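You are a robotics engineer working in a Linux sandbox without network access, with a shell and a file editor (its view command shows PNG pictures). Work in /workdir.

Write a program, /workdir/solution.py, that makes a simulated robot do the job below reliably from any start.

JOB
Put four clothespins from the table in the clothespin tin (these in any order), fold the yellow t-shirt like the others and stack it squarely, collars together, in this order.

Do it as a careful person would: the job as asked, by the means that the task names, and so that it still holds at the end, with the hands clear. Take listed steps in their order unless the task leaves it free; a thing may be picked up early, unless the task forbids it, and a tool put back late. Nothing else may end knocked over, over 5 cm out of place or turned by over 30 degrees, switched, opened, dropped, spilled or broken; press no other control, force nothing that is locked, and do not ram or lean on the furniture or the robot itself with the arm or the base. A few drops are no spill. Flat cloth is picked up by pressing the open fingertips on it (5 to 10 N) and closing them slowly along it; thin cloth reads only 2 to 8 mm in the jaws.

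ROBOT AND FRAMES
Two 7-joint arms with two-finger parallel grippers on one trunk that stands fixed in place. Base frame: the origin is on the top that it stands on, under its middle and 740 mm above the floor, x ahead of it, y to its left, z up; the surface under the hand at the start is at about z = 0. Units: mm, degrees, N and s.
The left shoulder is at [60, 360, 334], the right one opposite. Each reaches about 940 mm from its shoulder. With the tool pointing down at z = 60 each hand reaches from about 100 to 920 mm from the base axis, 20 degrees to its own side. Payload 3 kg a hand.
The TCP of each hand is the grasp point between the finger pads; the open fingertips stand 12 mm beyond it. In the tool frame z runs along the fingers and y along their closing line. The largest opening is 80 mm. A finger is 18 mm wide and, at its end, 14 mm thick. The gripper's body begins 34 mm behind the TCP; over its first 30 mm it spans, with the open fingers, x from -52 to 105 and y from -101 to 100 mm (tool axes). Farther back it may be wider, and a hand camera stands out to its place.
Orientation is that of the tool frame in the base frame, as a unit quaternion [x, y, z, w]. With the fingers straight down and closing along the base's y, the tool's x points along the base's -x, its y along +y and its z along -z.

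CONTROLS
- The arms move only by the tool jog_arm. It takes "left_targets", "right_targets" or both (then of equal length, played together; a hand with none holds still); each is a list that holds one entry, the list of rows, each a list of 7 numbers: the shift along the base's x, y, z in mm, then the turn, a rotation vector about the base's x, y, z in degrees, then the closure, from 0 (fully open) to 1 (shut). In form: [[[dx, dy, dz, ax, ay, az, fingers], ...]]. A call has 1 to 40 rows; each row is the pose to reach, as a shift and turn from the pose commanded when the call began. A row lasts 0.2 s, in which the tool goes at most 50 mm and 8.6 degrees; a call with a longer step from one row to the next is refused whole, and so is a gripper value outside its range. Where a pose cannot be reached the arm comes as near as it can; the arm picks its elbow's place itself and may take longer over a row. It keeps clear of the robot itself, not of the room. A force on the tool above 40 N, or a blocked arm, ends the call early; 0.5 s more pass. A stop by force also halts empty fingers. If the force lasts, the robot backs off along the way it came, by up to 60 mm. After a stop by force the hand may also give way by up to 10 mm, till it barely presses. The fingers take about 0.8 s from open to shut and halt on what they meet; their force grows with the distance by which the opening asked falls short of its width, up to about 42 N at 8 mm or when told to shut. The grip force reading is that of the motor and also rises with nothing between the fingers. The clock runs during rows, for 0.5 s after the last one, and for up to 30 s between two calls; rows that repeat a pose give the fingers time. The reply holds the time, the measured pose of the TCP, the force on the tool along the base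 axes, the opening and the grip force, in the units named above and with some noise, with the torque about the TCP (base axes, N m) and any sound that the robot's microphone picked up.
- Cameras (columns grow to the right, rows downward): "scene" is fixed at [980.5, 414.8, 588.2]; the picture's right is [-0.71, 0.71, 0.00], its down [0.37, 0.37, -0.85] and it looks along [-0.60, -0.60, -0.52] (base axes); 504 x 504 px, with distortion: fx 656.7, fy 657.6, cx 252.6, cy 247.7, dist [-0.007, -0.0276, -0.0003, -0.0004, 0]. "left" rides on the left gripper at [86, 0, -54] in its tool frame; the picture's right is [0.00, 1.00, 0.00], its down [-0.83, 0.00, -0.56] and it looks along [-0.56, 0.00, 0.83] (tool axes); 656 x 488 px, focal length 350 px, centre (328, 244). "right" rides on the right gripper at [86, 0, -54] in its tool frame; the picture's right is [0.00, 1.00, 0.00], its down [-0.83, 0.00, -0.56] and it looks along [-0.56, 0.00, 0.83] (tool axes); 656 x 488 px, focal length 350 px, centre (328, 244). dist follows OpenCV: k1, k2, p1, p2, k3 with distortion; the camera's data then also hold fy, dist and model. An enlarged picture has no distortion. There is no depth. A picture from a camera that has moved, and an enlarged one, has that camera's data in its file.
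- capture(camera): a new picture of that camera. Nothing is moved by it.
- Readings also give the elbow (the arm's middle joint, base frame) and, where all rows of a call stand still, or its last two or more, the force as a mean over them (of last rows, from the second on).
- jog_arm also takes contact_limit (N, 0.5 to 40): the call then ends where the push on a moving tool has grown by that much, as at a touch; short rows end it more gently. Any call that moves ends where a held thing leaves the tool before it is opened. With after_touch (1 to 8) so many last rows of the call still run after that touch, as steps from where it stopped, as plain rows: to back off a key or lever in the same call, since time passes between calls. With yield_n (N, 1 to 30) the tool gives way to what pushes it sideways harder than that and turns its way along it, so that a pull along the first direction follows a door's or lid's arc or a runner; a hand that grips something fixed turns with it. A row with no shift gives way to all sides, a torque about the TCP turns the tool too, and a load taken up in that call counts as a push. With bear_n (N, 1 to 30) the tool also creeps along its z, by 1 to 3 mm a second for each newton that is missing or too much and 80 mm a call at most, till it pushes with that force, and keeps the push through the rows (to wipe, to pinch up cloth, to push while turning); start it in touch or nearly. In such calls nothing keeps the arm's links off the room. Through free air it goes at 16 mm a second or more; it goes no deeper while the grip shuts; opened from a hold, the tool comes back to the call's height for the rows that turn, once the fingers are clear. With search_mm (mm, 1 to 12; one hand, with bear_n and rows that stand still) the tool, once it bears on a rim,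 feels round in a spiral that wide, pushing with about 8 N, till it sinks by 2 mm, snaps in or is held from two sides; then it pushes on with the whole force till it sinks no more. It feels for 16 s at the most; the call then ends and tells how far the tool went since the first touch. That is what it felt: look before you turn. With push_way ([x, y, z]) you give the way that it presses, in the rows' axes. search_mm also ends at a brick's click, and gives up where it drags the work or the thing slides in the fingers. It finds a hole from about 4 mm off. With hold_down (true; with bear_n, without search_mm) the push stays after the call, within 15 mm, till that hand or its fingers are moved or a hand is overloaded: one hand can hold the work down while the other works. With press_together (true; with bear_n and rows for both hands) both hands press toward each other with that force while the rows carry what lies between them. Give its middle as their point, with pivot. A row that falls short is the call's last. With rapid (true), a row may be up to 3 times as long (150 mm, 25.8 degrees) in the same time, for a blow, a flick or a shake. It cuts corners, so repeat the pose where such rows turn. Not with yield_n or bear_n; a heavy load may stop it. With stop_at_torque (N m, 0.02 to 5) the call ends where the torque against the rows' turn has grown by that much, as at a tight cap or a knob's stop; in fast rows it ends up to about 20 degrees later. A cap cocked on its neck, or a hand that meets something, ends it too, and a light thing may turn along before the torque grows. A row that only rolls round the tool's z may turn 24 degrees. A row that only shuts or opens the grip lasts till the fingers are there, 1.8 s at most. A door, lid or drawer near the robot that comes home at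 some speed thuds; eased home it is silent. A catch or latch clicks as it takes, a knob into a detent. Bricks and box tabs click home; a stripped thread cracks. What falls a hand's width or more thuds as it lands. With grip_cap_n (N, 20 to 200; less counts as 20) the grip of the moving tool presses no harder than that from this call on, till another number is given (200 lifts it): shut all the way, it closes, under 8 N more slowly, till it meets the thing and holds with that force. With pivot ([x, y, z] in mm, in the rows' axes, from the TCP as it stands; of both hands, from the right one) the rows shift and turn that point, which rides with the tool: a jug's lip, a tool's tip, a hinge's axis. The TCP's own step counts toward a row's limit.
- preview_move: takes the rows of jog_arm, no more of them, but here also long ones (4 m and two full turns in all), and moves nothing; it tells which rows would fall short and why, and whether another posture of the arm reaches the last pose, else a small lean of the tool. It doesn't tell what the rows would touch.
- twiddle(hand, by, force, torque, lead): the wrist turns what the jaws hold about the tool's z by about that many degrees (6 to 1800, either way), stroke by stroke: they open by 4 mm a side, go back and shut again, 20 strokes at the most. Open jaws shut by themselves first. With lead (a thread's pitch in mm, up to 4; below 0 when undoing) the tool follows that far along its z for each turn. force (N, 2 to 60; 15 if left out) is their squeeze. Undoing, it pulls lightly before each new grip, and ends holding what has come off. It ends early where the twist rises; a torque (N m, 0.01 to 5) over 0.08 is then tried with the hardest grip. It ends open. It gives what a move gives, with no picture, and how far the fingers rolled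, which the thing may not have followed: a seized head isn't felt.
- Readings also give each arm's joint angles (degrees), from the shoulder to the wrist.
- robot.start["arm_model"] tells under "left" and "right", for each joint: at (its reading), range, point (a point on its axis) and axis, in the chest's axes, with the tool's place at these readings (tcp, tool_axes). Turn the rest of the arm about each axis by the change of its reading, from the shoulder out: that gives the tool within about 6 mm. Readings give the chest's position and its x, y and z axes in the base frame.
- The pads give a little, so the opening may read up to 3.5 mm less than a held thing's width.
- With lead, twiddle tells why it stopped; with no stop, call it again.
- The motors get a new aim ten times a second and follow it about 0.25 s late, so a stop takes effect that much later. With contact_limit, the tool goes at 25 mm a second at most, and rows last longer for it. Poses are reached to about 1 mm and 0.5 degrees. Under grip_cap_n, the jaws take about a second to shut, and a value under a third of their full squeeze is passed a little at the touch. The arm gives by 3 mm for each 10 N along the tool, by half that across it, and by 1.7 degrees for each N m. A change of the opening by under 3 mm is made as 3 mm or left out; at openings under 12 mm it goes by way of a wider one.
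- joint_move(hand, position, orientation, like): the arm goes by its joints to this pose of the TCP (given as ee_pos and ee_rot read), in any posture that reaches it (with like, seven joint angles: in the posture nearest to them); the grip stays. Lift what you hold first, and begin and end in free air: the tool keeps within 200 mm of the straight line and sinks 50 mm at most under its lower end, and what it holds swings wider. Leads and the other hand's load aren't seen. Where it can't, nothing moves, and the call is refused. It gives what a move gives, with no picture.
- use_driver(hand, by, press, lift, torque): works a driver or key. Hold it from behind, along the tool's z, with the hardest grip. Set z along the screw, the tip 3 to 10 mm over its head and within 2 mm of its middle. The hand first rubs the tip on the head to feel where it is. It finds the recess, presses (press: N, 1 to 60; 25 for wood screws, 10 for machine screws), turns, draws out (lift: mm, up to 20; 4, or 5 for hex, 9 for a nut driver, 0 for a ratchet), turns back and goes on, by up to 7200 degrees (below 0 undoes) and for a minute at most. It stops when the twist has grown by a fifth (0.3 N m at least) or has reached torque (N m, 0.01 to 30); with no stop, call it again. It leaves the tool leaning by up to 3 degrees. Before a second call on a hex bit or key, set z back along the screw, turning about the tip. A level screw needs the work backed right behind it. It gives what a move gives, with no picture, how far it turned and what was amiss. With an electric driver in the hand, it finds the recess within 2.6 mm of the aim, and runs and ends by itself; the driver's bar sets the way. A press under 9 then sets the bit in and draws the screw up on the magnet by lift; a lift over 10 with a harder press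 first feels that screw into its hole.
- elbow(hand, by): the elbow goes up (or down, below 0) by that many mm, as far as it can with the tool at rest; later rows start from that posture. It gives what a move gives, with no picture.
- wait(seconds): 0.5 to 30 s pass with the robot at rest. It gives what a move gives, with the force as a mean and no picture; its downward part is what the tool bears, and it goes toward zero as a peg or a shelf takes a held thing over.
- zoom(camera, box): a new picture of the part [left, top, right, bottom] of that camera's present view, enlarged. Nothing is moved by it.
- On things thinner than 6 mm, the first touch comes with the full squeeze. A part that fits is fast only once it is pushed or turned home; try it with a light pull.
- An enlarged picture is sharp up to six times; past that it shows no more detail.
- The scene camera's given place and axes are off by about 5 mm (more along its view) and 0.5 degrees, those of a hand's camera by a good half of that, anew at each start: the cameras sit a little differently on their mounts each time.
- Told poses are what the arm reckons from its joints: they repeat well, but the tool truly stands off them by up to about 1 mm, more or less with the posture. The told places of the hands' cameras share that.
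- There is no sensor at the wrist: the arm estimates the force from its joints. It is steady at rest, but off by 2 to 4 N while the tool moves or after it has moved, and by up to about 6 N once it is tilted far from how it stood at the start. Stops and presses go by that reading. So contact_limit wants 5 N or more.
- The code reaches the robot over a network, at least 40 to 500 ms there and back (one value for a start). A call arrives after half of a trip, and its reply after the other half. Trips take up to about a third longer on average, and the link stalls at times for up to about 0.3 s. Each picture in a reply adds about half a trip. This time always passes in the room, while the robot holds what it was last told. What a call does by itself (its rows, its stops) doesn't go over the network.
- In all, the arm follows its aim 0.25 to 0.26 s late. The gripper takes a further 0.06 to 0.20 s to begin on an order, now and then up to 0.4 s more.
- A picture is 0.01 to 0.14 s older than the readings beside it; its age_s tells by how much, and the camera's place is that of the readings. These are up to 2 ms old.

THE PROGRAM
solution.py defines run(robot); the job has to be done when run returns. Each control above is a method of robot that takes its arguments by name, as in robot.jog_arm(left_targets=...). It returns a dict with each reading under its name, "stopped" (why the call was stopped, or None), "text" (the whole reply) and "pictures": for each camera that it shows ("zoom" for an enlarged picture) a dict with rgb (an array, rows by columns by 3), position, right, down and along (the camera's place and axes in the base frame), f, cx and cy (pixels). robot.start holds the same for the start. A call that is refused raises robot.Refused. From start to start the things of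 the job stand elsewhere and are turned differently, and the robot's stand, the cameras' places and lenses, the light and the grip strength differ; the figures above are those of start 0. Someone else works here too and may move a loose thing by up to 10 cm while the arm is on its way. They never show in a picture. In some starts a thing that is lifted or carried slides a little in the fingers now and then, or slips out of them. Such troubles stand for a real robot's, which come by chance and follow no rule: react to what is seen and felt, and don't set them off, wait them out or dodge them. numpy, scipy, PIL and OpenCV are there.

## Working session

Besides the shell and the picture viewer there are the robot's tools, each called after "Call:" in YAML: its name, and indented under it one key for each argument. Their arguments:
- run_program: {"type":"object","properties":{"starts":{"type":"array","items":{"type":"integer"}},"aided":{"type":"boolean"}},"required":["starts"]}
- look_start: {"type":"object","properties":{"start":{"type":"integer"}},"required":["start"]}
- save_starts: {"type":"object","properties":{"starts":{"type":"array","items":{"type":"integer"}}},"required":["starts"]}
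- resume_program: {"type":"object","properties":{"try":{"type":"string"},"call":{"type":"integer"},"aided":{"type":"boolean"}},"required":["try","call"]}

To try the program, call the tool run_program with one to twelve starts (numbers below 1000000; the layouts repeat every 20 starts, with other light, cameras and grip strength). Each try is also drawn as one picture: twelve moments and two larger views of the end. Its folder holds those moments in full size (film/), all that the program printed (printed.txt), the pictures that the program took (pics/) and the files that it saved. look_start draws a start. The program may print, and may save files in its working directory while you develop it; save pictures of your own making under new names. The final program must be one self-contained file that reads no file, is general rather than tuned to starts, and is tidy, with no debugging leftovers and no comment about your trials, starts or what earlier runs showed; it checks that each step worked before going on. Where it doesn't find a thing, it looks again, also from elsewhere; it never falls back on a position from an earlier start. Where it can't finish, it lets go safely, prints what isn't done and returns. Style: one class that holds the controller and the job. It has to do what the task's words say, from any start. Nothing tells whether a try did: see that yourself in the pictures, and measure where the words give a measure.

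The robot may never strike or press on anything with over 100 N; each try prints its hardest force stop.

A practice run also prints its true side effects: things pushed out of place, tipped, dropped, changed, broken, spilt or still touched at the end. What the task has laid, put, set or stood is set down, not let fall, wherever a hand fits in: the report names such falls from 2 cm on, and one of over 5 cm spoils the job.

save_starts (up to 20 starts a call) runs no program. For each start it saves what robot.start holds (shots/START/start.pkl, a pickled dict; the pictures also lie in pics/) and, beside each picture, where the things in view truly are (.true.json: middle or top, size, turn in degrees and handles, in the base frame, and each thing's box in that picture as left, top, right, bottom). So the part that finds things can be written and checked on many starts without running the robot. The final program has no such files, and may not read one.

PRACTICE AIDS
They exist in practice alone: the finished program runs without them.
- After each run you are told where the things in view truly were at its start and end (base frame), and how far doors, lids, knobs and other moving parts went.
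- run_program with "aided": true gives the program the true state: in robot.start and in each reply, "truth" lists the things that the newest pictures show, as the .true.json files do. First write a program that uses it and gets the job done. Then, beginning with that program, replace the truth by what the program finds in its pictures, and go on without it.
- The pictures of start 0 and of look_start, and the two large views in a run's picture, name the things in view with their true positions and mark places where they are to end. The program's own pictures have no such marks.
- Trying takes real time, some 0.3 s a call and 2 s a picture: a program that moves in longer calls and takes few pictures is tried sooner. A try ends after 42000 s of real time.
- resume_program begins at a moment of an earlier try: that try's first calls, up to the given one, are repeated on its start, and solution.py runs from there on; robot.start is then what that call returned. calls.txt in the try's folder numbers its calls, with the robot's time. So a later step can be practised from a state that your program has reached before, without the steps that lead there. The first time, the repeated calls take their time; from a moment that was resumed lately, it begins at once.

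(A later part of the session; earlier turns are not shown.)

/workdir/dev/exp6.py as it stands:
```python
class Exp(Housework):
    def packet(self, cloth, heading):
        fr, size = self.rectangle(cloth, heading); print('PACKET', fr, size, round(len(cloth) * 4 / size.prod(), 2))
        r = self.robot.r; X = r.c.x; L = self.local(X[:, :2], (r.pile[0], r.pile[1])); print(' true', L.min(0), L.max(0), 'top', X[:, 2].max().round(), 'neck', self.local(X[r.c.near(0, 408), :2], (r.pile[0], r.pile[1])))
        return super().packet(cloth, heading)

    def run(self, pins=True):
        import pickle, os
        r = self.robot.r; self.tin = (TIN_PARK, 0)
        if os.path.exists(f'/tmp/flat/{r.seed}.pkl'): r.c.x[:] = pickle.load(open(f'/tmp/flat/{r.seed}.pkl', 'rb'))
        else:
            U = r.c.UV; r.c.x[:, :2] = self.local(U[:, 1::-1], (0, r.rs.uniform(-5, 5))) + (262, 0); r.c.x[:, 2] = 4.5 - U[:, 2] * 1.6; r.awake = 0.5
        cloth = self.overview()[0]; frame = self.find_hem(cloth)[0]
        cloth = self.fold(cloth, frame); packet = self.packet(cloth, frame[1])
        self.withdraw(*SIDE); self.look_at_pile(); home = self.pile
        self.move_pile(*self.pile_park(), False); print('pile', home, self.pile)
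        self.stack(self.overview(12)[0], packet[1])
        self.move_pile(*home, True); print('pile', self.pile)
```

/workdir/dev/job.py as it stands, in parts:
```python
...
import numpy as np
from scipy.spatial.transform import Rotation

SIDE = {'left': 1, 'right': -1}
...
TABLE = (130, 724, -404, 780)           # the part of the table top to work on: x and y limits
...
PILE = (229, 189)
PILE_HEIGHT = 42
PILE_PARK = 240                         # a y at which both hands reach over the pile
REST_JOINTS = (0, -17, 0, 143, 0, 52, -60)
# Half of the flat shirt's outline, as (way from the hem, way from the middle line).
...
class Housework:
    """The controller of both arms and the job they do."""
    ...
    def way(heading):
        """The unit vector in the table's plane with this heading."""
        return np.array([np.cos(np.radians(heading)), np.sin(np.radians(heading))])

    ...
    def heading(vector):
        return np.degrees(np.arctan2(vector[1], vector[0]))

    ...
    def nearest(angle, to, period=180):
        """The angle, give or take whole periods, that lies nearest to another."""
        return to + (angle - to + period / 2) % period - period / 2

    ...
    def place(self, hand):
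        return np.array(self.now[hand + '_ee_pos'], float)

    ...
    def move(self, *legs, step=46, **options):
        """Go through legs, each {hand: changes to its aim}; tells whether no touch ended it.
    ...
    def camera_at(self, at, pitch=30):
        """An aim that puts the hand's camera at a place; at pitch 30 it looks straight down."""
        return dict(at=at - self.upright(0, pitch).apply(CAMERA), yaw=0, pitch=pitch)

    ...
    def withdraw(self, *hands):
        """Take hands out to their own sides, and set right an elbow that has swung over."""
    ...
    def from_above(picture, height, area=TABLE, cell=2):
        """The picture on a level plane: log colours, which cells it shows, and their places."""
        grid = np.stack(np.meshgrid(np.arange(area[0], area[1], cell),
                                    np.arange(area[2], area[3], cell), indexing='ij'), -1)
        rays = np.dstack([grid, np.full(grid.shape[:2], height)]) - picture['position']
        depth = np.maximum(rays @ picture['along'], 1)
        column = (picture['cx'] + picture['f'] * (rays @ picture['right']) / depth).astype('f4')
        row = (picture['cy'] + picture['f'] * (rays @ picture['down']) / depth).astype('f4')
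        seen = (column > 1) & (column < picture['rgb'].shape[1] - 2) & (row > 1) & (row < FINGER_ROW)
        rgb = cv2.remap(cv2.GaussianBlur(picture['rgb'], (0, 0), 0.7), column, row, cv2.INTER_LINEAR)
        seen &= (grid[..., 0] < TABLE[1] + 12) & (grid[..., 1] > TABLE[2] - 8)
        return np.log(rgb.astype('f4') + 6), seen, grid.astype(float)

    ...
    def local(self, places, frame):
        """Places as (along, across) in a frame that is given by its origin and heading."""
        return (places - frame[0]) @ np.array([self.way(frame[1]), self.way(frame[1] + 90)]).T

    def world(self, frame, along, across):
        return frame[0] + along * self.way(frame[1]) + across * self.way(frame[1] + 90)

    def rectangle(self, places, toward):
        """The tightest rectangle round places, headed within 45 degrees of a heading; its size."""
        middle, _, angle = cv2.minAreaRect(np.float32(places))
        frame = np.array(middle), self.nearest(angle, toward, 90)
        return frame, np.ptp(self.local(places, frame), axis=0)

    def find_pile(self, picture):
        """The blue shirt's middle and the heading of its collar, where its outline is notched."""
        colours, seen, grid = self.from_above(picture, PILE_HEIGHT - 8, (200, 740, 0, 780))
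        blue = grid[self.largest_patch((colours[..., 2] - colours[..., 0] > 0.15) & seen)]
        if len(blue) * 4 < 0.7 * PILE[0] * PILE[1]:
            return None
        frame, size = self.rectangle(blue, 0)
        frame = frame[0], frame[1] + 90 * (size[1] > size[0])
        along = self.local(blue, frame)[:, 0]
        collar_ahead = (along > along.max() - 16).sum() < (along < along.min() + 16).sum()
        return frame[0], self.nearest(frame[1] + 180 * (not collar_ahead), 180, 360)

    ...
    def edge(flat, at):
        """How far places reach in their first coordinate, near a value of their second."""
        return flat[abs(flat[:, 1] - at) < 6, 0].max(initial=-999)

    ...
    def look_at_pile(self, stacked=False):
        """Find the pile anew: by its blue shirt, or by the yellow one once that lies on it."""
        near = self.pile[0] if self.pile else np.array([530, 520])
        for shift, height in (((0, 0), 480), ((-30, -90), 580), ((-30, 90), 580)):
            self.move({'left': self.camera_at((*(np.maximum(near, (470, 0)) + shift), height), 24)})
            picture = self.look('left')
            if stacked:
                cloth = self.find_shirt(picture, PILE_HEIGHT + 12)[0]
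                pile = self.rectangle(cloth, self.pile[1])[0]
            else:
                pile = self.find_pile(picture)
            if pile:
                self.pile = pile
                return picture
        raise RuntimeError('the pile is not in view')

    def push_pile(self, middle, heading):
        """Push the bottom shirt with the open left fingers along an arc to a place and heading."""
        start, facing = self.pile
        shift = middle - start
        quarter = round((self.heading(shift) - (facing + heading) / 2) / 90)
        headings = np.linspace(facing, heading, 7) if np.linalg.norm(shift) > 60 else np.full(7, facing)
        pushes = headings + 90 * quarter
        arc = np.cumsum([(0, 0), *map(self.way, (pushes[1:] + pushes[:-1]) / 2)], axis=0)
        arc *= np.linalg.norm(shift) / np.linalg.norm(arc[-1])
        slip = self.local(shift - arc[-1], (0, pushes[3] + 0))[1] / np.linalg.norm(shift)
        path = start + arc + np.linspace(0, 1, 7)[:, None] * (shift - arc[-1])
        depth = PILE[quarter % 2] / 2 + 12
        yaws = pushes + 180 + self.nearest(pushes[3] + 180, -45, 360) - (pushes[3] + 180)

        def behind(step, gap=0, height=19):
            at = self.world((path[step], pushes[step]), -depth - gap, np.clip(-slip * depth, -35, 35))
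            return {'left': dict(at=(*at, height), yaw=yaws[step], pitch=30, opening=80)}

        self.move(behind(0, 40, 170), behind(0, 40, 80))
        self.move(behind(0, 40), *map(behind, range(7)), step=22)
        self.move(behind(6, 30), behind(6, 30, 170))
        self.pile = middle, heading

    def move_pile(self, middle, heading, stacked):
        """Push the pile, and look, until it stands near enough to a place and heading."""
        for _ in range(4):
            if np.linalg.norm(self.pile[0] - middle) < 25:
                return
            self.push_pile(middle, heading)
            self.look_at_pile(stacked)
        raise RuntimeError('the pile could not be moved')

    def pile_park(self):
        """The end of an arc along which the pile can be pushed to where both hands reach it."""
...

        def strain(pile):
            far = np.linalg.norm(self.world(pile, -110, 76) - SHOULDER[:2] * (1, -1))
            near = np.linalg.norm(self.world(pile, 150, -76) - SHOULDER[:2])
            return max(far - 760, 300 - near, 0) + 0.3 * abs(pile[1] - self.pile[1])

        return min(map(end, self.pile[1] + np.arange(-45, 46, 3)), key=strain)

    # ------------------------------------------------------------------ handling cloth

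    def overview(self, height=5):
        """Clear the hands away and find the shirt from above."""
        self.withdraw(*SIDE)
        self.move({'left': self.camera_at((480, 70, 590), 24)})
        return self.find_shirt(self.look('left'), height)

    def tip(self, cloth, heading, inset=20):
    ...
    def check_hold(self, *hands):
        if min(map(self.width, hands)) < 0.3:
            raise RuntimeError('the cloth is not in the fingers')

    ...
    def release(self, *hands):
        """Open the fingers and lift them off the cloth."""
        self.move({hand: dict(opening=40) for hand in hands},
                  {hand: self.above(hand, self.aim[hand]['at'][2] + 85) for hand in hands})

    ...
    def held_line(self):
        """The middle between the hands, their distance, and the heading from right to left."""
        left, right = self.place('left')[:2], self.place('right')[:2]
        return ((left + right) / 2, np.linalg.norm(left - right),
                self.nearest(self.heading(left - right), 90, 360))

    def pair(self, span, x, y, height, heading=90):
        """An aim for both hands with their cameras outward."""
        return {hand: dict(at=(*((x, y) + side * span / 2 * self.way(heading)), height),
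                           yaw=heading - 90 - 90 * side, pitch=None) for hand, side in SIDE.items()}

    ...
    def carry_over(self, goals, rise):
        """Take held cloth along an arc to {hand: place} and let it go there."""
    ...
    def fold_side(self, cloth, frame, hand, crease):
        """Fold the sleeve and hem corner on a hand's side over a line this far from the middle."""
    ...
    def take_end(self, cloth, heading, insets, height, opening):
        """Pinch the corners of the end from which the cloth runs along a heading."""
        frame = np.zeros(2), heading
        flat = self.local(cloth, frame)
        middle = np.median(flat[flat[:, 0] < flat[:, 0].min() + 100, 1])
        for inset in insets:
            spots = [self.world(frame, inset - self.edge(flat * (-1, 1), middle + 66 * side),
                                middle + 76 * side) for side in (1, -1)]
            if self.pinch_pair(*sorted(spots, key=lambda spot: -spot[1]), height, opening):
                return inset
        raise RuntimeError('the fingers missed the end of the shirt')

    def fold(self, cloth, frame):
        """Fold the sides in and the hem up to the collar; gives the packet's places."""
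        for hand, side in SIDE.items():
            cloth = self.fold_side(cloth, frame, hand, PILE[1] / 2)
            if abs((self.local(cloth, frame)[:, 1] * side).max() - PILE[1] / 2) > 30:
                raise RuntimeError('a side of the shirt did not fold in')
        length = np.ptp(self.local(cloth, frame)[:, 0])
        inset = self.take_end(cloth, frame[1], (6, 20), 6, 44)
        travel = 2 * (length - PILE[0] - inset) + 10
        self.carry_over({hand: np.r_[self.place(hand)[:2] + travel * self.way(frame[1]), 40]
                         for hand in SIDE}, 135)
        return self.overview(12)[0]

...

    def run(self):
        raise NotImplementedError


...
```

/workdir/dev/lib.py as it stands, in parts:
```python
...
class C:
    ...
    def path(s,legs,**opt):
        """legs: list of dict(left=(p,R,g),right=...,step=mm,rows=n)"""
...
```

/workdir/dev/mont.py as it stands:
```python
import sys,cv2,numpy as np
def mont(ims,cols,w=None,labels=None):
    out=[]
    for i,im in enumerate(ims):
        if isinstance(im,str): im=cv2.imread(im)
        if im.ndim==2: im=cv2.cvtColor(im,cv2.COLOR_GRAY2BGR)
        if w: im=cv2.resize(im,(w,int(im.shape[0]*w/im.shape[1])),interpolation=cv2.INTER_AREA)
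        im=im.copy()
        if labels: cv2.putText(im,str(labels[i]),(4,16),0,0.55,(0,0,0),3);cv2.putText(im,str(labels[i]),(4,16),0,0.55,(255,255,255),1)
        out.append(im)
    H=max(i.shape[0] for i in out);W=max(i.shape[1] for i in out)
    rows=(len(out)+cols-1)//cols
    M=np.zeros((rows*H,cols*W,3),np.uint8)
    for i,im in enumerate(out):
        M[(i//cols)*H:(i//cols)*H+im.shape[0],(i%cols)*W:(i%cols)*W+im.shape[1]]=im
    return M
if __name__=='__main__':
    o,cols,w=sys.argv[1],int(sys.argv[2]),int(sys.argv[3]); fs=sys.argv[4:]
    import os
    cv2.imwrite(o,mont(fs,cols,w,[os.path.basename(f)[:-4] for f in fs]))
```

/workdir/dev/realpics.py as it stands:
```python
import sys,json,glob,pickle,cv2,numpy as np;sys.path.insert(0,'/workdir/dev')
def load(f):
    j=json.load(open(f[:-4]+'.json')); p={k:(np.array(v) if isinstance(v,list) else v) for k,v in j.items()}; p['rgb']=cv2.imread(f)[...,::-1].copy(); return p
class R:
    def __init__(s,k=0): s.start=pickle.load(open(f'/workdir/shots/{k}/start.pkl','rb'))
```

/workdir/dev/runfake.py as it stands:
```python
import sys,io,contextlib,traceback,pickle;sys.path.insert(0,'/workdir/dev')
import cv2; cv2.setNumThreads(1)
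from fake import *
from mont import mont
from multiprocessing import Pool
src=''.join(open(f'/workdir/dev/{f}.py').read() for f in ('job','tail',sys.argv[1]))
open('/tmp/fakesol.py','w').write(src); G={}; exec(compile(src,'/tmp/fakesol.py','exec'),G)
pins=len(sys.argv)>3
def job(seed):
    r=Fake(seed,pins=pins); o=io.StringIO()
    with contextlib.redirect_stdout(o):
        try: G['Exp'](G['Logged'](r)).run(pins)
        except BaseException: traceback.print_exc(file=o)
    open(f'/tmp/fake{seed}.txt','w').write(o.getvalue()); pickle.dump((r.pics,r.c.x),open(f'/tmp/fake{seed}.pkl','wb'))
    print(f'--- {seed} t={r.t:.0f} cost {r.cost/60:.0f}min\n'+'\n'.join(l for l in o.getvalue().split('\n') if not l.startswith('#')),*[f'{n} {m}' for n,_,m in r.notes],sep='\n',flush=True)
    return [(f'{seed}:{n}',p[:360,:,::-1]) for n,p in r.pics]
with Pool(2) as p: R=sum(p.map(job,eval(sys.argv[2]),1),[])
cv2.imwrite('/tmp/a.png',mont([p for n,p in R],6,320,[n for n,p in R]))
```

View /tmp/a.png

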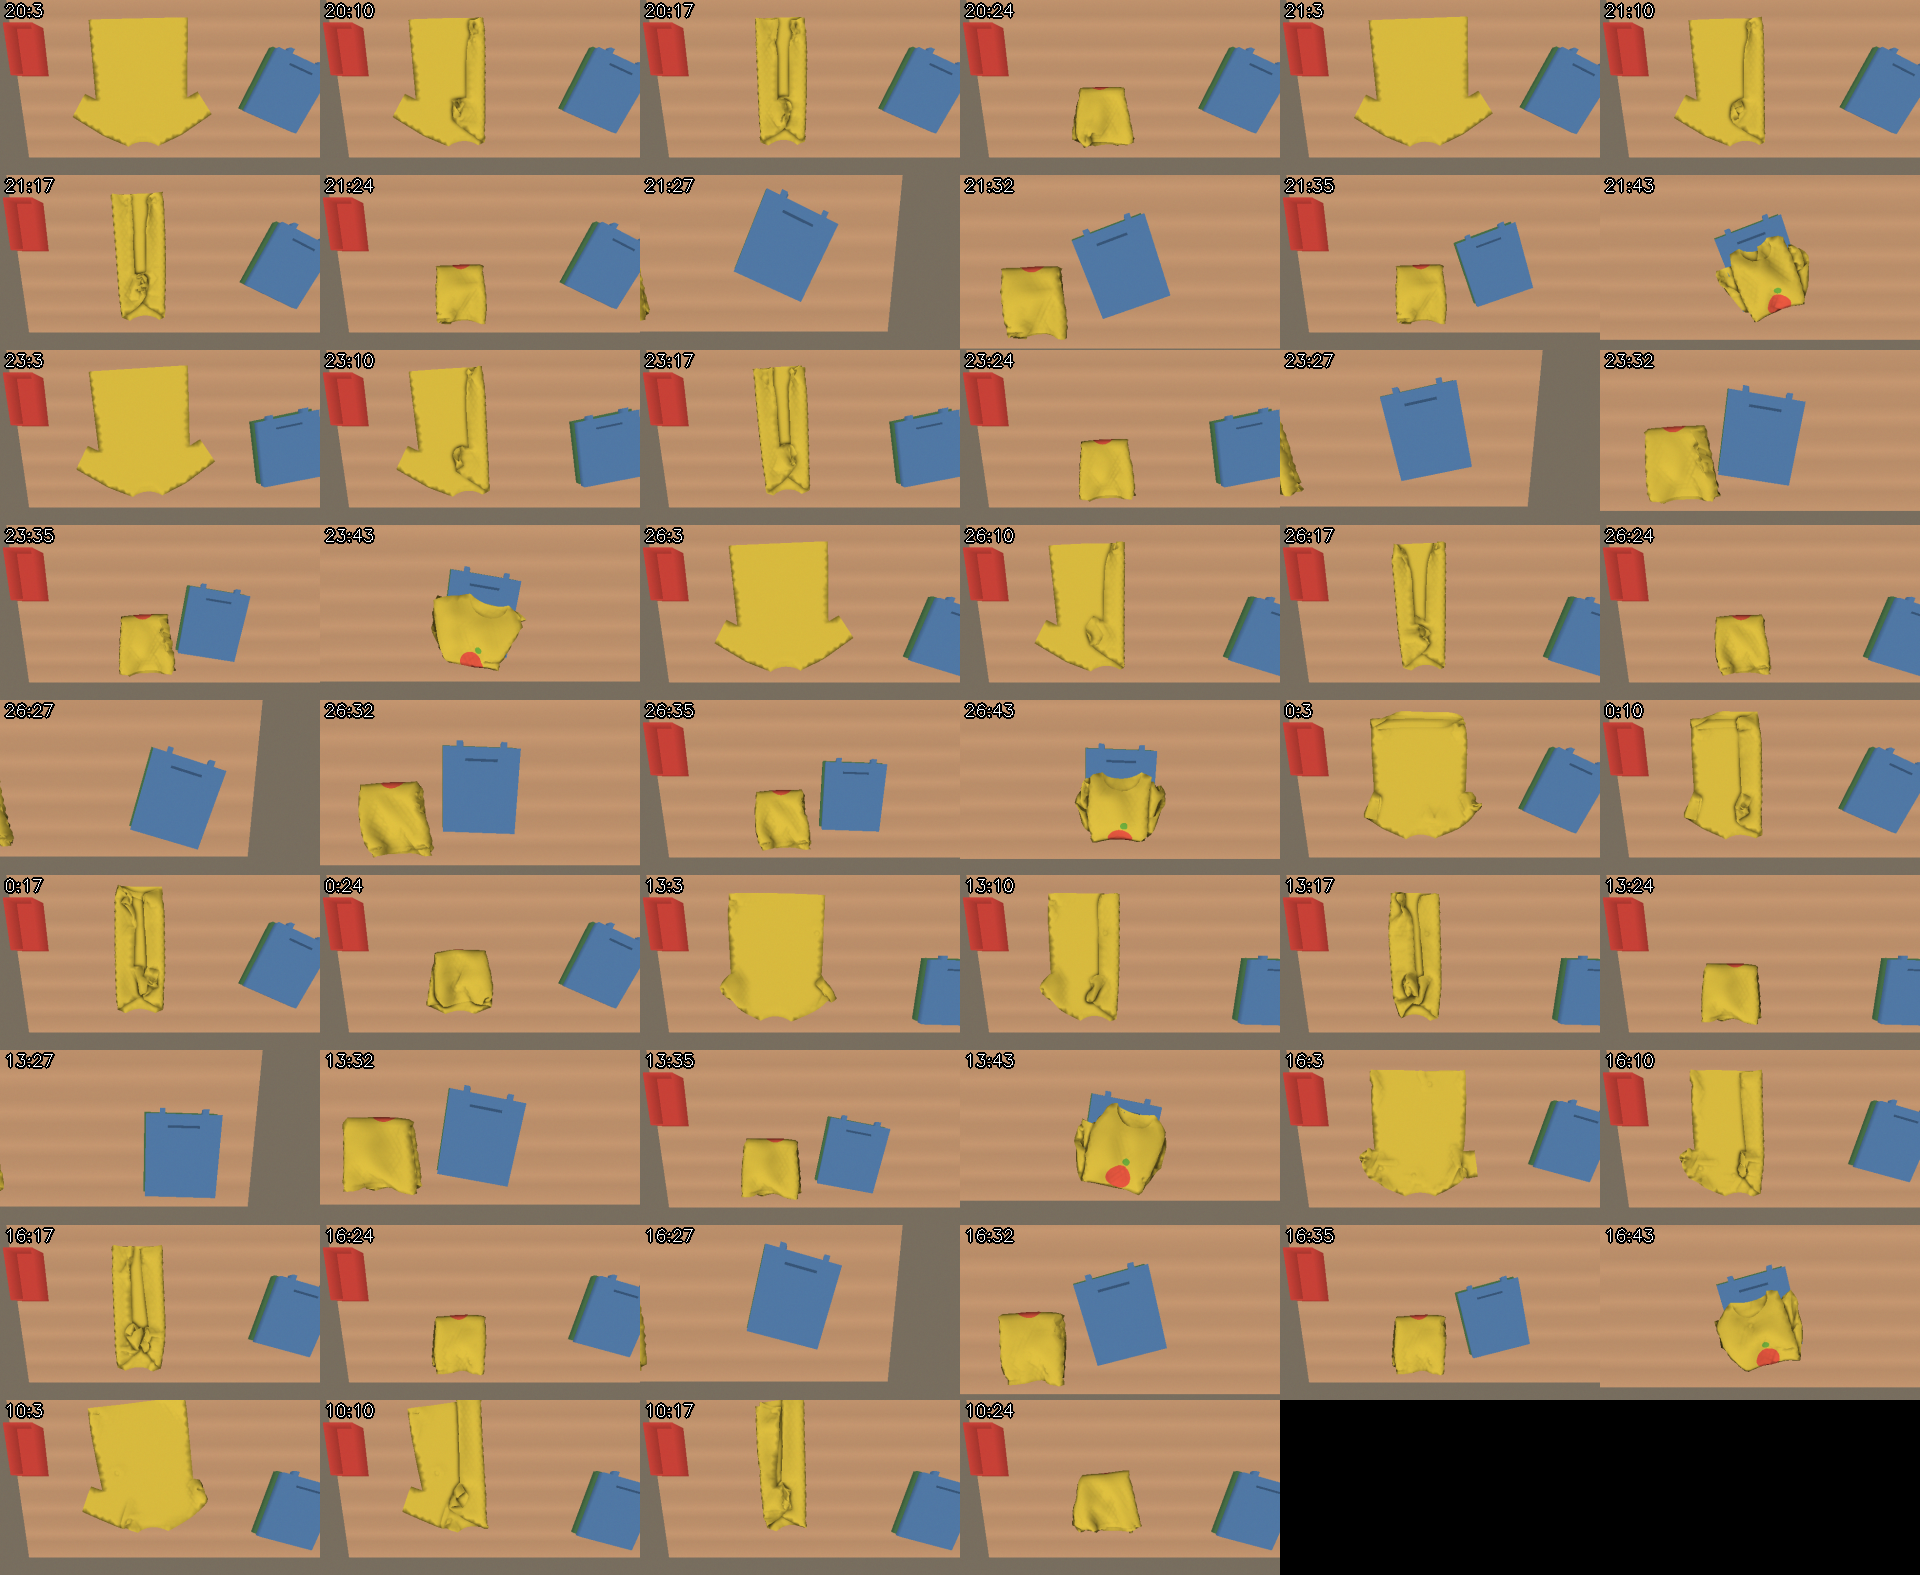

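```bash
cd /workdir
cat > /tmp/h1.py <<'EOF'
import sys;sys.path.insert(0,'/workdir/dev')
from realpics import *
from job import *
from scipy.interpolate import CubicHermiteSpline
H=Housework(R(0)); P=[]
for d in sorted(glob.glob('runs/007*')):
    pass
for k in range(20):
    for cam in ('scene','left','right'):
        t=[t for t in json.load(open(f'shots/{k}/pics/000_{cam}.true.json'))['things'] if t['name']=='folded blue t-shirt' and 'centre' in t]
        if t: P.append((k,np.array(t[0]['centre'][:2]),H.nearest(t[0]['yaw']+90,180))); break
P+=[(k,np.array(p[:2]),p[2]) for k,p in {41:(494,526,208),42:(563,457,193),44:(553,576,159),46:(515,529,211),47:(530,593,191),53:(486,523,155),3:(573,577,178),99:(486,455,150)}.items()]
for k,p,h in P:
  out=[]
  for a,b in ((1,1),(0.8,1.3),(0.7,1.6)):
    g=np.array([598.,0]); L=np.linalg.norm(g-p); sp=CubicHermiteSpline([0,1],[p,g],[a*L*H.way(h+90),b*L*H.way(270)]); t=np.linspace(0,1,40)
    X,V=sp(t),sp(t,1); hd=np.unwrap(np.arctan2(V[:,1],V[:,0])); r=1/np.abs(np.diff(hd)/np.linalg.norm(np.diff(X,axis=0),axis=1)).max()
    C=np.array([H.world((x,np.degrees(q)-90),u,v) for x,q in zip(X,hd) for u in (115,) for v in np.linspace(-95,95,9)])
    out.append(f'r{r:4.0f} near {C[C[:,1]<105,0].min():4.0f} maxx {X[:,0].max():.0f} turn {np.degrees(hd).min()%360-90:.0f}..{np.degrees(hd).max()%360-90:.0f}')
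  print(k,p,round(h),out)
EOF
python3 /tmp/h1.py
```

```text
0 [486. 478.] 157 ['r 173 near  455 maxx 598 turn 157..205', 'r 122 near  466 maxx 598 turn 157..204', 'r  99 near  472 maxx 598 turn 157..205']
5 [489. 493.] 209 ['r 691 near  480 maxx 598 turn 180..209', 'r 725 near  479 maxx 598 turn 180..209', 'r 699 near  480 maxx 598 turn 180..209']
11 [551. 457.] 165 ['r 286 near  472 maxx 598 turn 165..193', 'r 204 near  476 maxx 598 turn 165..192', 'r 173 near  478 maxx 598 turn 165..192']
12 [548. 510.] 189 ['r1901 near  480 maxx 598 turn 180..189', 'r2363 near  481 maxx 598 turn 180..189', 'r1871 near  481 maxx 598 turn 180..190']
19 [487. 453.] 168 ['r 214 near  459 maxx 598 turn 168..203', 'r 146 near  469 maxx 598 turn 168..203', 'r 117 near  474 maxx 598 turn 168..204']
41 [494 526] 208 ['r 680 near  480 maxx 598 turn 180..208', 'r 671 near  480 maxx 598 turn 180..208', 'r 725 near  481 maxx 598 turn 180..208']
42 [563 457] 193 ['r1032 near  483 maxx 598 turn 180..193', 'r 944 near  482 maxx 598 turn 180..193', 'r1075 near  482 maxx 598 turn 180..193']
44 [553 576] 159 ['r 312 near  472 maxx 598 turn 159..193', 'r 227 near  477 maxx 598 turn 159..191', 'r 197 near  479 maxx 598 turn 159..191']
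46 [515 529] 211 ['r 441 near  483 maxx 598 turn 180..211', 'r 379 near  482 maxx 598 turn 180..211', 'r 423 near  482 maxx 598 turn 180..211']
47 [530 593] 191 ['r1996 near  480 maxx 598 turn 180..191', 'r2384 near  481 maxx 598 turn 180..191', 'r1922 near  482 maxx 598 turn 180..192']
53 [486 523] 155 ['r 187 near  459 maxx 598 turn 155..204', 'r 133 near  469 maxx 598 turn 155..203', 'r 109 near  474 maxx 598 turn 155..203']
3 [573 577] 178 ['r1481 near  480 maxx 598 turn 178..184', 'r1010 near  481 maxx 598 turn 178..184', 'r 810 near  482 maxx 598 turn 178..184']
99 [486 455] 150 ['r 136 near  451 maxx 598 turn 150..207', 'r  98 near  466 maxx 598 turn 150..206', 'r  79 near  472 maxx 598 turn 150..206']
```

```bash
cd /workdir; python3 - <<'EOF'
s=open('dev/job.py').read()
def sub(a,b,new):
    global s
    i=s.index(a); j=s.index(b,i); s=s[:i]+new+s[j:]
s=s.replace("from scipy.spatial.transform import Rotation\n","from scipy.interpolate import CubicHermiteSpline\nfrom scipy.spatial.transform import Rotation\n")
s=s.replace("PILE_PARK = 240                         # a y at which both hands reach over the pile\n","")
s=s.replace("seen &= (grid[..., 0] < TABLE[1] + 12) & (grid[..., 1] > TABLE[2] - 8)","seen &= (grid[..., 0] < TABLE[1] + 12 + height) & (grid[..., 1] > TABLE[2] - 8)")
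s=s.replace("(200, 740, 0, 780))","(200, 780, -200, 780))")
s=s.replace("self.move({'left': self.camera_at((*(np.maximum(near, (470, 0)) + shift), height), 24)})","self.move({'left': self.camera_at((*(np.clip(near, (470, 40), (570, 600)) + shift), height), 24)})")
sub("    def push_pile(self","    # ------------------------------------------------------------------ handling cloth",'''    def push_pile(self, middle, heading):
        """Push the bottom shirt's side with the open left fingers, steering it to a place and heading."""
        start, facing = self.pile
        turn = 90 * np.sign(self.local(middle, self.pile)[1])
        length = np.linalg.norm(middle - start)
        curve = CubicHermiteSpline([0, 1], [start, middle],
                                   [length * self.way(end + turn) for end in (facing, heading)])

        def behind(share, gap=0, height=19):
            push = self.heading(curve(share, 1))
            at = curve(share) - (PILE[1] / 2 + 12 + gap) * self.way(push)
            return {'left': dict(at=(*at, height), yaw=self.nearest(push + 180, 0, 360),
                                 pitch=30, opening=80)}

        self.move(behind(0, 40, 170), behind(0, 40, 80))
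        self.move(behind(0, 40), *map(behind, np.linspace(0, 1, int(length / 20) + 2)), step=30)
        self.move(behind(1, 30), behind(1, 30, 170))
        self.pile = middle, heading

    def move_pile(self, middle, heading, stacked):
        """Push the pile sideways, and look, until it stands near enough to a place and heading."""
        for _ in range(4):
            along, across = self.local(self.pile[0], (middle, heading))
            if abs(along) < 30 and abs(across) < 20 and abs(self.pile[1] - heading) < 15:
                return
            if abs(across) < 3 * abs(along):
                self.push_pile(self.world(self.pile, 0, np.copysign(200, self.pile[0][1] - 300)), self.pile[1])
            else:
                self.push_pile(middle, heading)
            self.look_at_pile(stacked)
        raise RuntimeError('the pile could not be moved')

''')
sub("    def fold(self","    def run(self)",'''    def fold_down(self, cloth, frame):
        """Take the shoulders and bring the collar over to the hem, so that the front lies on top."""
        length = np.ptp(self.local(cloth, frame)[:, 0])
        self.take_end(cloth, frame[1] + 180, (10, 22), 10, 44)
        crease = length - PILE[0]
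        grip = self.local(self.held_line()[0], frame)[0]
        self.carry_over({hand: np.r_[self.place(hand)[:2] - 2 * (grip - crease) * self.way(frame[1]), 36]
                         for hand in SIDE}, 150)
        return self.overview(15)[0]

    def fold(self, cloth, frame):
        """Fold the sides in and the shirt in half; gives the packet's middle and its collar's heading."""
        for hand, side in SIDE.items():
            cloth = self.fold_side(cloth, frame, hand, PILE[1] / 2)
            if abs((self.local(cloth, frame)[:, 1] * side).max() - PILE[1] / 2) > 30:
                raise RuntimeError('a side of the shirt did not fold in')
        return self.packet(self.fold_down(cloth, frame), frame[1] + 180)

    def packet(self, cloth, heading):
        """The folded shirt's middle and heading, if it is square and of the pile's size."""
        frame, size = self.rectangle(cloth, heading)
        if abs(size - PILE).max() > 25 or len(cloth) * 4 < 0.85 * size.prod():
            raise RuntimeError('the shirt is not folded to the size of the others')
        return frame

    def slide_on_pile(self, cloth):
        """Take the packet by its fold and draw it up onto the pile, which stands just behind it."""
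        inset = self.take_end(cloth, self.pile[1], (8, 22), 16, 56)
        middle, span, facing = self.held_line()
        poses = [(*middle, 55, facing)]
        poses += [(*self.world(self.pile, inset - PILE[0] / 2 + ahead, 0), PILE_HEIGHT + above,
                   self.pile[1] - 90) for ahead, above in ((230, 55), (60, 50), (0, 28))]
        self.move(*(self.pair(span, *pose) for pose in poses), step=25)
        self.check_hold(*SIDE)
        self.release(*SIDE)

''')
s=s.replace("""            spots = [self.world(frame, inset - self.edge(flat * (-1, 1), middle + 66 * side),""","""            spots = [self.world(frame, inset - self.edge(flat * (-1, 1), middle + 70 * side),""")
open('dev/job.py','w').write(s)
e=open('dev/exp6.py').read()
e=e[:e.index("        cloth = self.fold(cloth")]+'''        packet = self.fold(cloth, frame)
        self.withdraw(*SIDE); self.look_at_pile(); home = self.pile
        self.move_pile(self.world(packet, -PILE[0] - 35, 0), packet[1], False); print('pile', home, self.pile)
        self.slide_on_pile(self.overview(15)[0])
        self.packet(self.overview(60)[0], self.pile[1])
        self.look_at_pile(True)
        self.move_pile(*home, True); print('pile', self.pile)
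'''
e=e.replace("        return super().packet(cloth, heading)","        return fr")
open('dev/exp6.py','w').write(e)
EOF
export OMP_NUM_THREADS=1; rm -f /tmp/a.png; time python3 dev/runfake.py exp6 "[20,21,23,26,0,13,16,10]" 2>&1 | grep -v "^  "
```

```text
--- 21 t=157 cost 23min
PACKET (array([318., -17.]), np.float64(180.0)) [200. 206.] 0.86
 true [-171.  405.] [100. 642.] top 46.0 neck [ 62. 561.]
pile (array([486., 484.]), np.float64(154.90374755859375)) (array([587., -17.]), np.float64(180.0))
PACKET (array([592., -29.]), np.float64(165.3791275024414)) [238. 212.] 0.74
 true [-120. -111.] [110. 119.] top 104.0 neck [ 81. -54.]
Traceback (most recent call last):
RuntimeError: the pile could not be moved

13 gap 29 [291. -70.  68.] [569. -21.  68.]
14 gap 27 [291. -48.  68.] [567.  33.  68.]
15 gap 25 [308.  -9. 125.] [559.  -5. 125.]
29 slack left -7 [469. 339.  19.] {'j6': -27, 'j7': -171, 'd': 353}
38 overstretch 130
45 slack left -1 [616.   7. 361.] {'j6': 112, 'j7': 15, 'd': 706}
45 gap 22 [ 562. -156.  187.] [ 480. -380.  270.]
45 slack left -3 [ 562. -156.  187.] {'j6': 95, 'j7': -42, 'd': 708}
45 gap -2 [ 557. -172.  170.] [ 480. -380.  270.]
45 slack left -2 [ 557. -172.  170.] {'j6': 92, 'j7': -48, 'd': 707}
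45 gap -7 [ 557. -172.  125.] [ 480. -380.  270.]
45 slack left -1 [ 557. -172.  125.] {'j6': 88, 'j7': -46, 'd': 706}
45 gap 1 [ 557. -172.   80.] [ 480. -380.  270.]
45 slack left -2 [ 557. -172.   80.] {'j6': 85, 'j7': -45, 'd': 707}
46 gap 12 [ 557. -172.   60.] [ 480. -380.  270.]
46 slack left -4 [ 557. -172.   60.] {'j6': 84, 'j7': -45, 'd': 709}
46 gap 26 [ 557. -172.   39.] [ 480. -380.  270.]
46 slack left -6 [ 557. -172.   39.] {'j6': 84, 'j7': -45, 'd': 711}
--- 20 t=156 cost 23min
PACKET (array([321.,  27.]), np.float64(180.0)) [206. 222.] 0.85
 true [-150.  382.] [116. 632.] top 44.0 neck [ 74. 560.]
pile (array([486., 477.]), np.float64(157.01129150390625)) (array([589.,  27.]), np.float64(180.0))
PACKET (array([588.,  39.]), np.float64(181.12330269813538)) [235. 229.] 0.83
 true [-119. -132.] [119. 107.] top 86.0 neck [102.  13.]
Traceback (most recent call last):
RuntimeError: the pile could not be moved

13 gap 28 [292. -74.  73.] [566. -36.  73.]
14 gap 28 [290. -44.  26.] [563.  41.  26.]
15 gap 23 [308.  -5. 125.] [556.   2. 125.]
29 slack left -7 [471. 354.  19.] {'j6': -27, 'j7': -171, 'd': 355}
45 slack left -1 [621.  13. 355.] {'j6': 112, 'j7': 15, 'd': 706}
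46 slack left -1 [ 594. -109.   60.] {'j6': 86, 'j7': -37, 'd': 706}
--- 23 t=155 cost 23min
PACKET (array([323.,  -6.]), np.float64(180.0)) [210. 208.] 0.88
 true [176. 328.] [423. 537.] top 43.0 neck [400. 423.]
pile (array([510., 486.]), np.float64(191.72511196136475)) (array([585.,  -6.]), np.float64(180.0))
PACKET (array([584.,   8.]), np.float64(181.527525305748)) [231. 222.] 0.84
 true [-118. -128.] [118. 105.] top 84.0 neck [104.  -9.]
Traceback (most recent call last):
RuntimeError: the pile could not be moved

13 gap 30 [295. -94.  74.] [571. -75.  76.]
14 gap 25 [292. -48.  26.] [562.  48.  26.]
15 gap 16 [309.  -9. 125.] [555.   9. 125.]
45 slack left -1 [623.  24. 375.] {'j6': 112, 'j7': 22, 'd': 706}
46 slack left -24 [ 591. -141.   60.] {'j6': 97, 'j7': -37, 'd': 729}
--- 26 t=157 cost 23min
PACKET (array([318.,   5.]), np.float64(180.0)) [200. 202.] 0.87
 true [-50. 502.] [219. 726.] top 45.0 neck [187. 641.]
pile (array([557., 564.]), np.float64(162.89727020263672)) (array([585.,   5.]), np.float64(180.0))
PACKET (array([583.,  13.]), np.float64(175.51539611816406)) [244. 209.] 0.81
 true [-119. -115.] [128. 102.] top 84.0 neck [107. -19.]
Traceback (most recent call last):
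RuntimeError: the pile could not be moved

7 gap 29 [568. -22. 111.] [287.  43. 111.]
14 gap 29 [290. -46.  68.] [569.  33.  68.]
15 gap 27 [308.  -7. 125.] [561.  -4. 125.]
45 slack left -1 [618.  11. 358.] {'j6': 112, 'j7': 16, 'd': 706}
46 slack left -3 [ 576. -135.   60.] {'j6': 86, 'j7': -39, 'd': 708}
--- 13 t=160 cost 23min
PACKET (array([329., -37.]), np.float64(180.0)) [222. 234.] 0.78
 true [113. 503.] [339. 736.] top 49.0 neck [323. 598.]
pile (array([573., 577.]), np.float64(178.09085083007812)) (array([592., -38.]), np.float64(180.0))
PACKET (array([617., -67.]), np.float64(180.0)) [198. 194.] 0.85
 true [-128.  -71.] [ 77. 153.] top 98.0 neck [64. 31.]
Traceback (most recent call last):
RuntimeError: the pile could not be moved

13 gap 29 [294. -86.  74.] [566. -72.  74.]
14 gap 27 [294. -59.  68.] [566. -20.  68.]
38 overstretch 115
45 slack left -5 [625.  18. 377.] {'j6': 114, 'j7': 22, 'd': 710}
45 gap 10 [ 613. -219.  170.] [ 480. -380.  270.]
45 slack left -88 [ 613. -219.  170.] {'j6': 104, 'j7': -43, 'd': 793}
45 gap 5 [ 613. -219.  125.] [ 480. -380.  270.]
45 slack left -87 [ 613. -219.  125.] {'j6': 101, 'j7': -42, 'd': 792}
45 gap 12 [ 613. -219.   80.] [ 480. -380.  270.]
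45 slack left -88 [ 613. -219.   80.] {'j6': 97, 'j7': -41, 'd': 793}
46 gap 20 [ 613. -219.   60.] [ 480. -380.  270.]
46 slack left -89 [ 613. -219.   60.] {'j6': 96, 'j7': -41, 'd': 794}
--- 0 t=154 cost 22min
PACKET (array([309., -11.]), np.float64(180.0)) [182. 198.] 0.88
 true [-130.  402.] [123. 649.] top 50.0 neck [ 87. 571.]
pile (array([486., 477.]), np.float64(157.01129150390625)) (array([577., -11.]), np.float64(180.0))
PACKET (array([581., -25.]), np.float64(183.0940580368042)) [232. 192.] 0.89
 true [-120.  -89.] [112. 116.] top 92.0 neck [96. 18.]
Traceback (most recent call last):
RuntimeError: the pile could not be moved

7 gap 29 [545.  17. 111.] [274.  51. 111.]
29 slack left -9 [466. 348.  19.] {'j6': -28, 'j7': -171, 'd': 353}
45 slack left -2 [623.  21. 375.] {'j6': 113, 'j7': 22, 'd': 707}
46 slack left -44 [ 588. -171.   60.] {'j6': 98, 'j7': -36, 'd': 749}
--- 16 t=155 cost 22min
PACKET (array([320., -29.]), np.float64(180.0)) [204. 238.] 0.83
 true [-82. 433.] [185. 692.] top 44.0 neck [157. 565.]
pile (array([489., 503.]), np.float64(164.98163604736328)) (array([587., -30.]), np.float64(180.0))
PACKET (array([591., -28.]), np.float64(175.33314514160156)) [236. 214.] 0.84
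 true [-124. -113.] [116. 123.] top 108.0 neck [ 89. -37.]
Traceback (most recent call last):
RuntimeError: the pile could not be moved

11 gap 26 [ 299. -141.   85.] [ 551. -187.   85.]
13 gap 27 [ 300. -128.   55.] [ 551. -160.   58.]
14 gap 15 [299. -52.  26.] [551.  -6.  26.]
15 gap 17 [316. -12. 125.] [545. -40. 125.]
29 slack left -7 [491. 321.  19.] {'j6': -27, 'j7': -167, 'd': 373}
38 overstretch 115
45 slack left -1 [623.  22. 377.] {'j6': 113, 'j7': 22, 'd': 706}
45 gap 22 [ 582. -174.  170.] [ 480. -380.  270.]
45 slack left -33 [ 582. -174.  170.] {'j6': 104, 'j7': -44, 'd': 738}
45 gap 18 [ 582. -174.  125.] [ 480. -380.  270.]
45 slack left -32 [ 582. -174.  125.] {'j6': 100, 'j7': -42, 'd': 737}
45 gap 25 [ 582. -174.   80.] [ 480. -380.  270.]
45 slack left -33 [ 582. -174.   80.] {'j6': 97, 'j7': -41, 'd': 738}
46 slack left -35 [ 582. -174.   60.] {'j6': 96, 'j7': -41, 'd': 740}
--- 10 t=164 cost 24min
PACKET (array([300.,   9.]), np.float64(180.0)) [164. 270.] 0.82
 true [ 15. 446.] [283. 726.] top 46.0 neck [249. 604.]
pile (array([553., 519.]), np.float64(165.00492095947266)) (array([566.,   9.]), np.float64(180.0))
PACKET (array([568.,  16.]), np.float64(185.3893117904663)) [235. 259.] 0.82
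 true [-121. -143.] [121. 147.] top 82.0 neck [101.   5.]
Traceback (most recent call last):
RuntimeError: the pile could not be moved

15 gap 30 [273. -13. 124.] [528.   1. 124.]
25 slack right -3 [ 241. -121.  136.] {'j6': 24, 'j7': -34, 'd': 212}
48 slack left -1 [612.  -7. 334.] {'j6': 111, 'j7': 10, 'd': 706}
49 slack left -17 [ 585. -133.   60.] {'j6': 98, 'j7': -35, 'd': 722}
real	1m36.196s
user	3m6.696s
sys	0m0.488s
```

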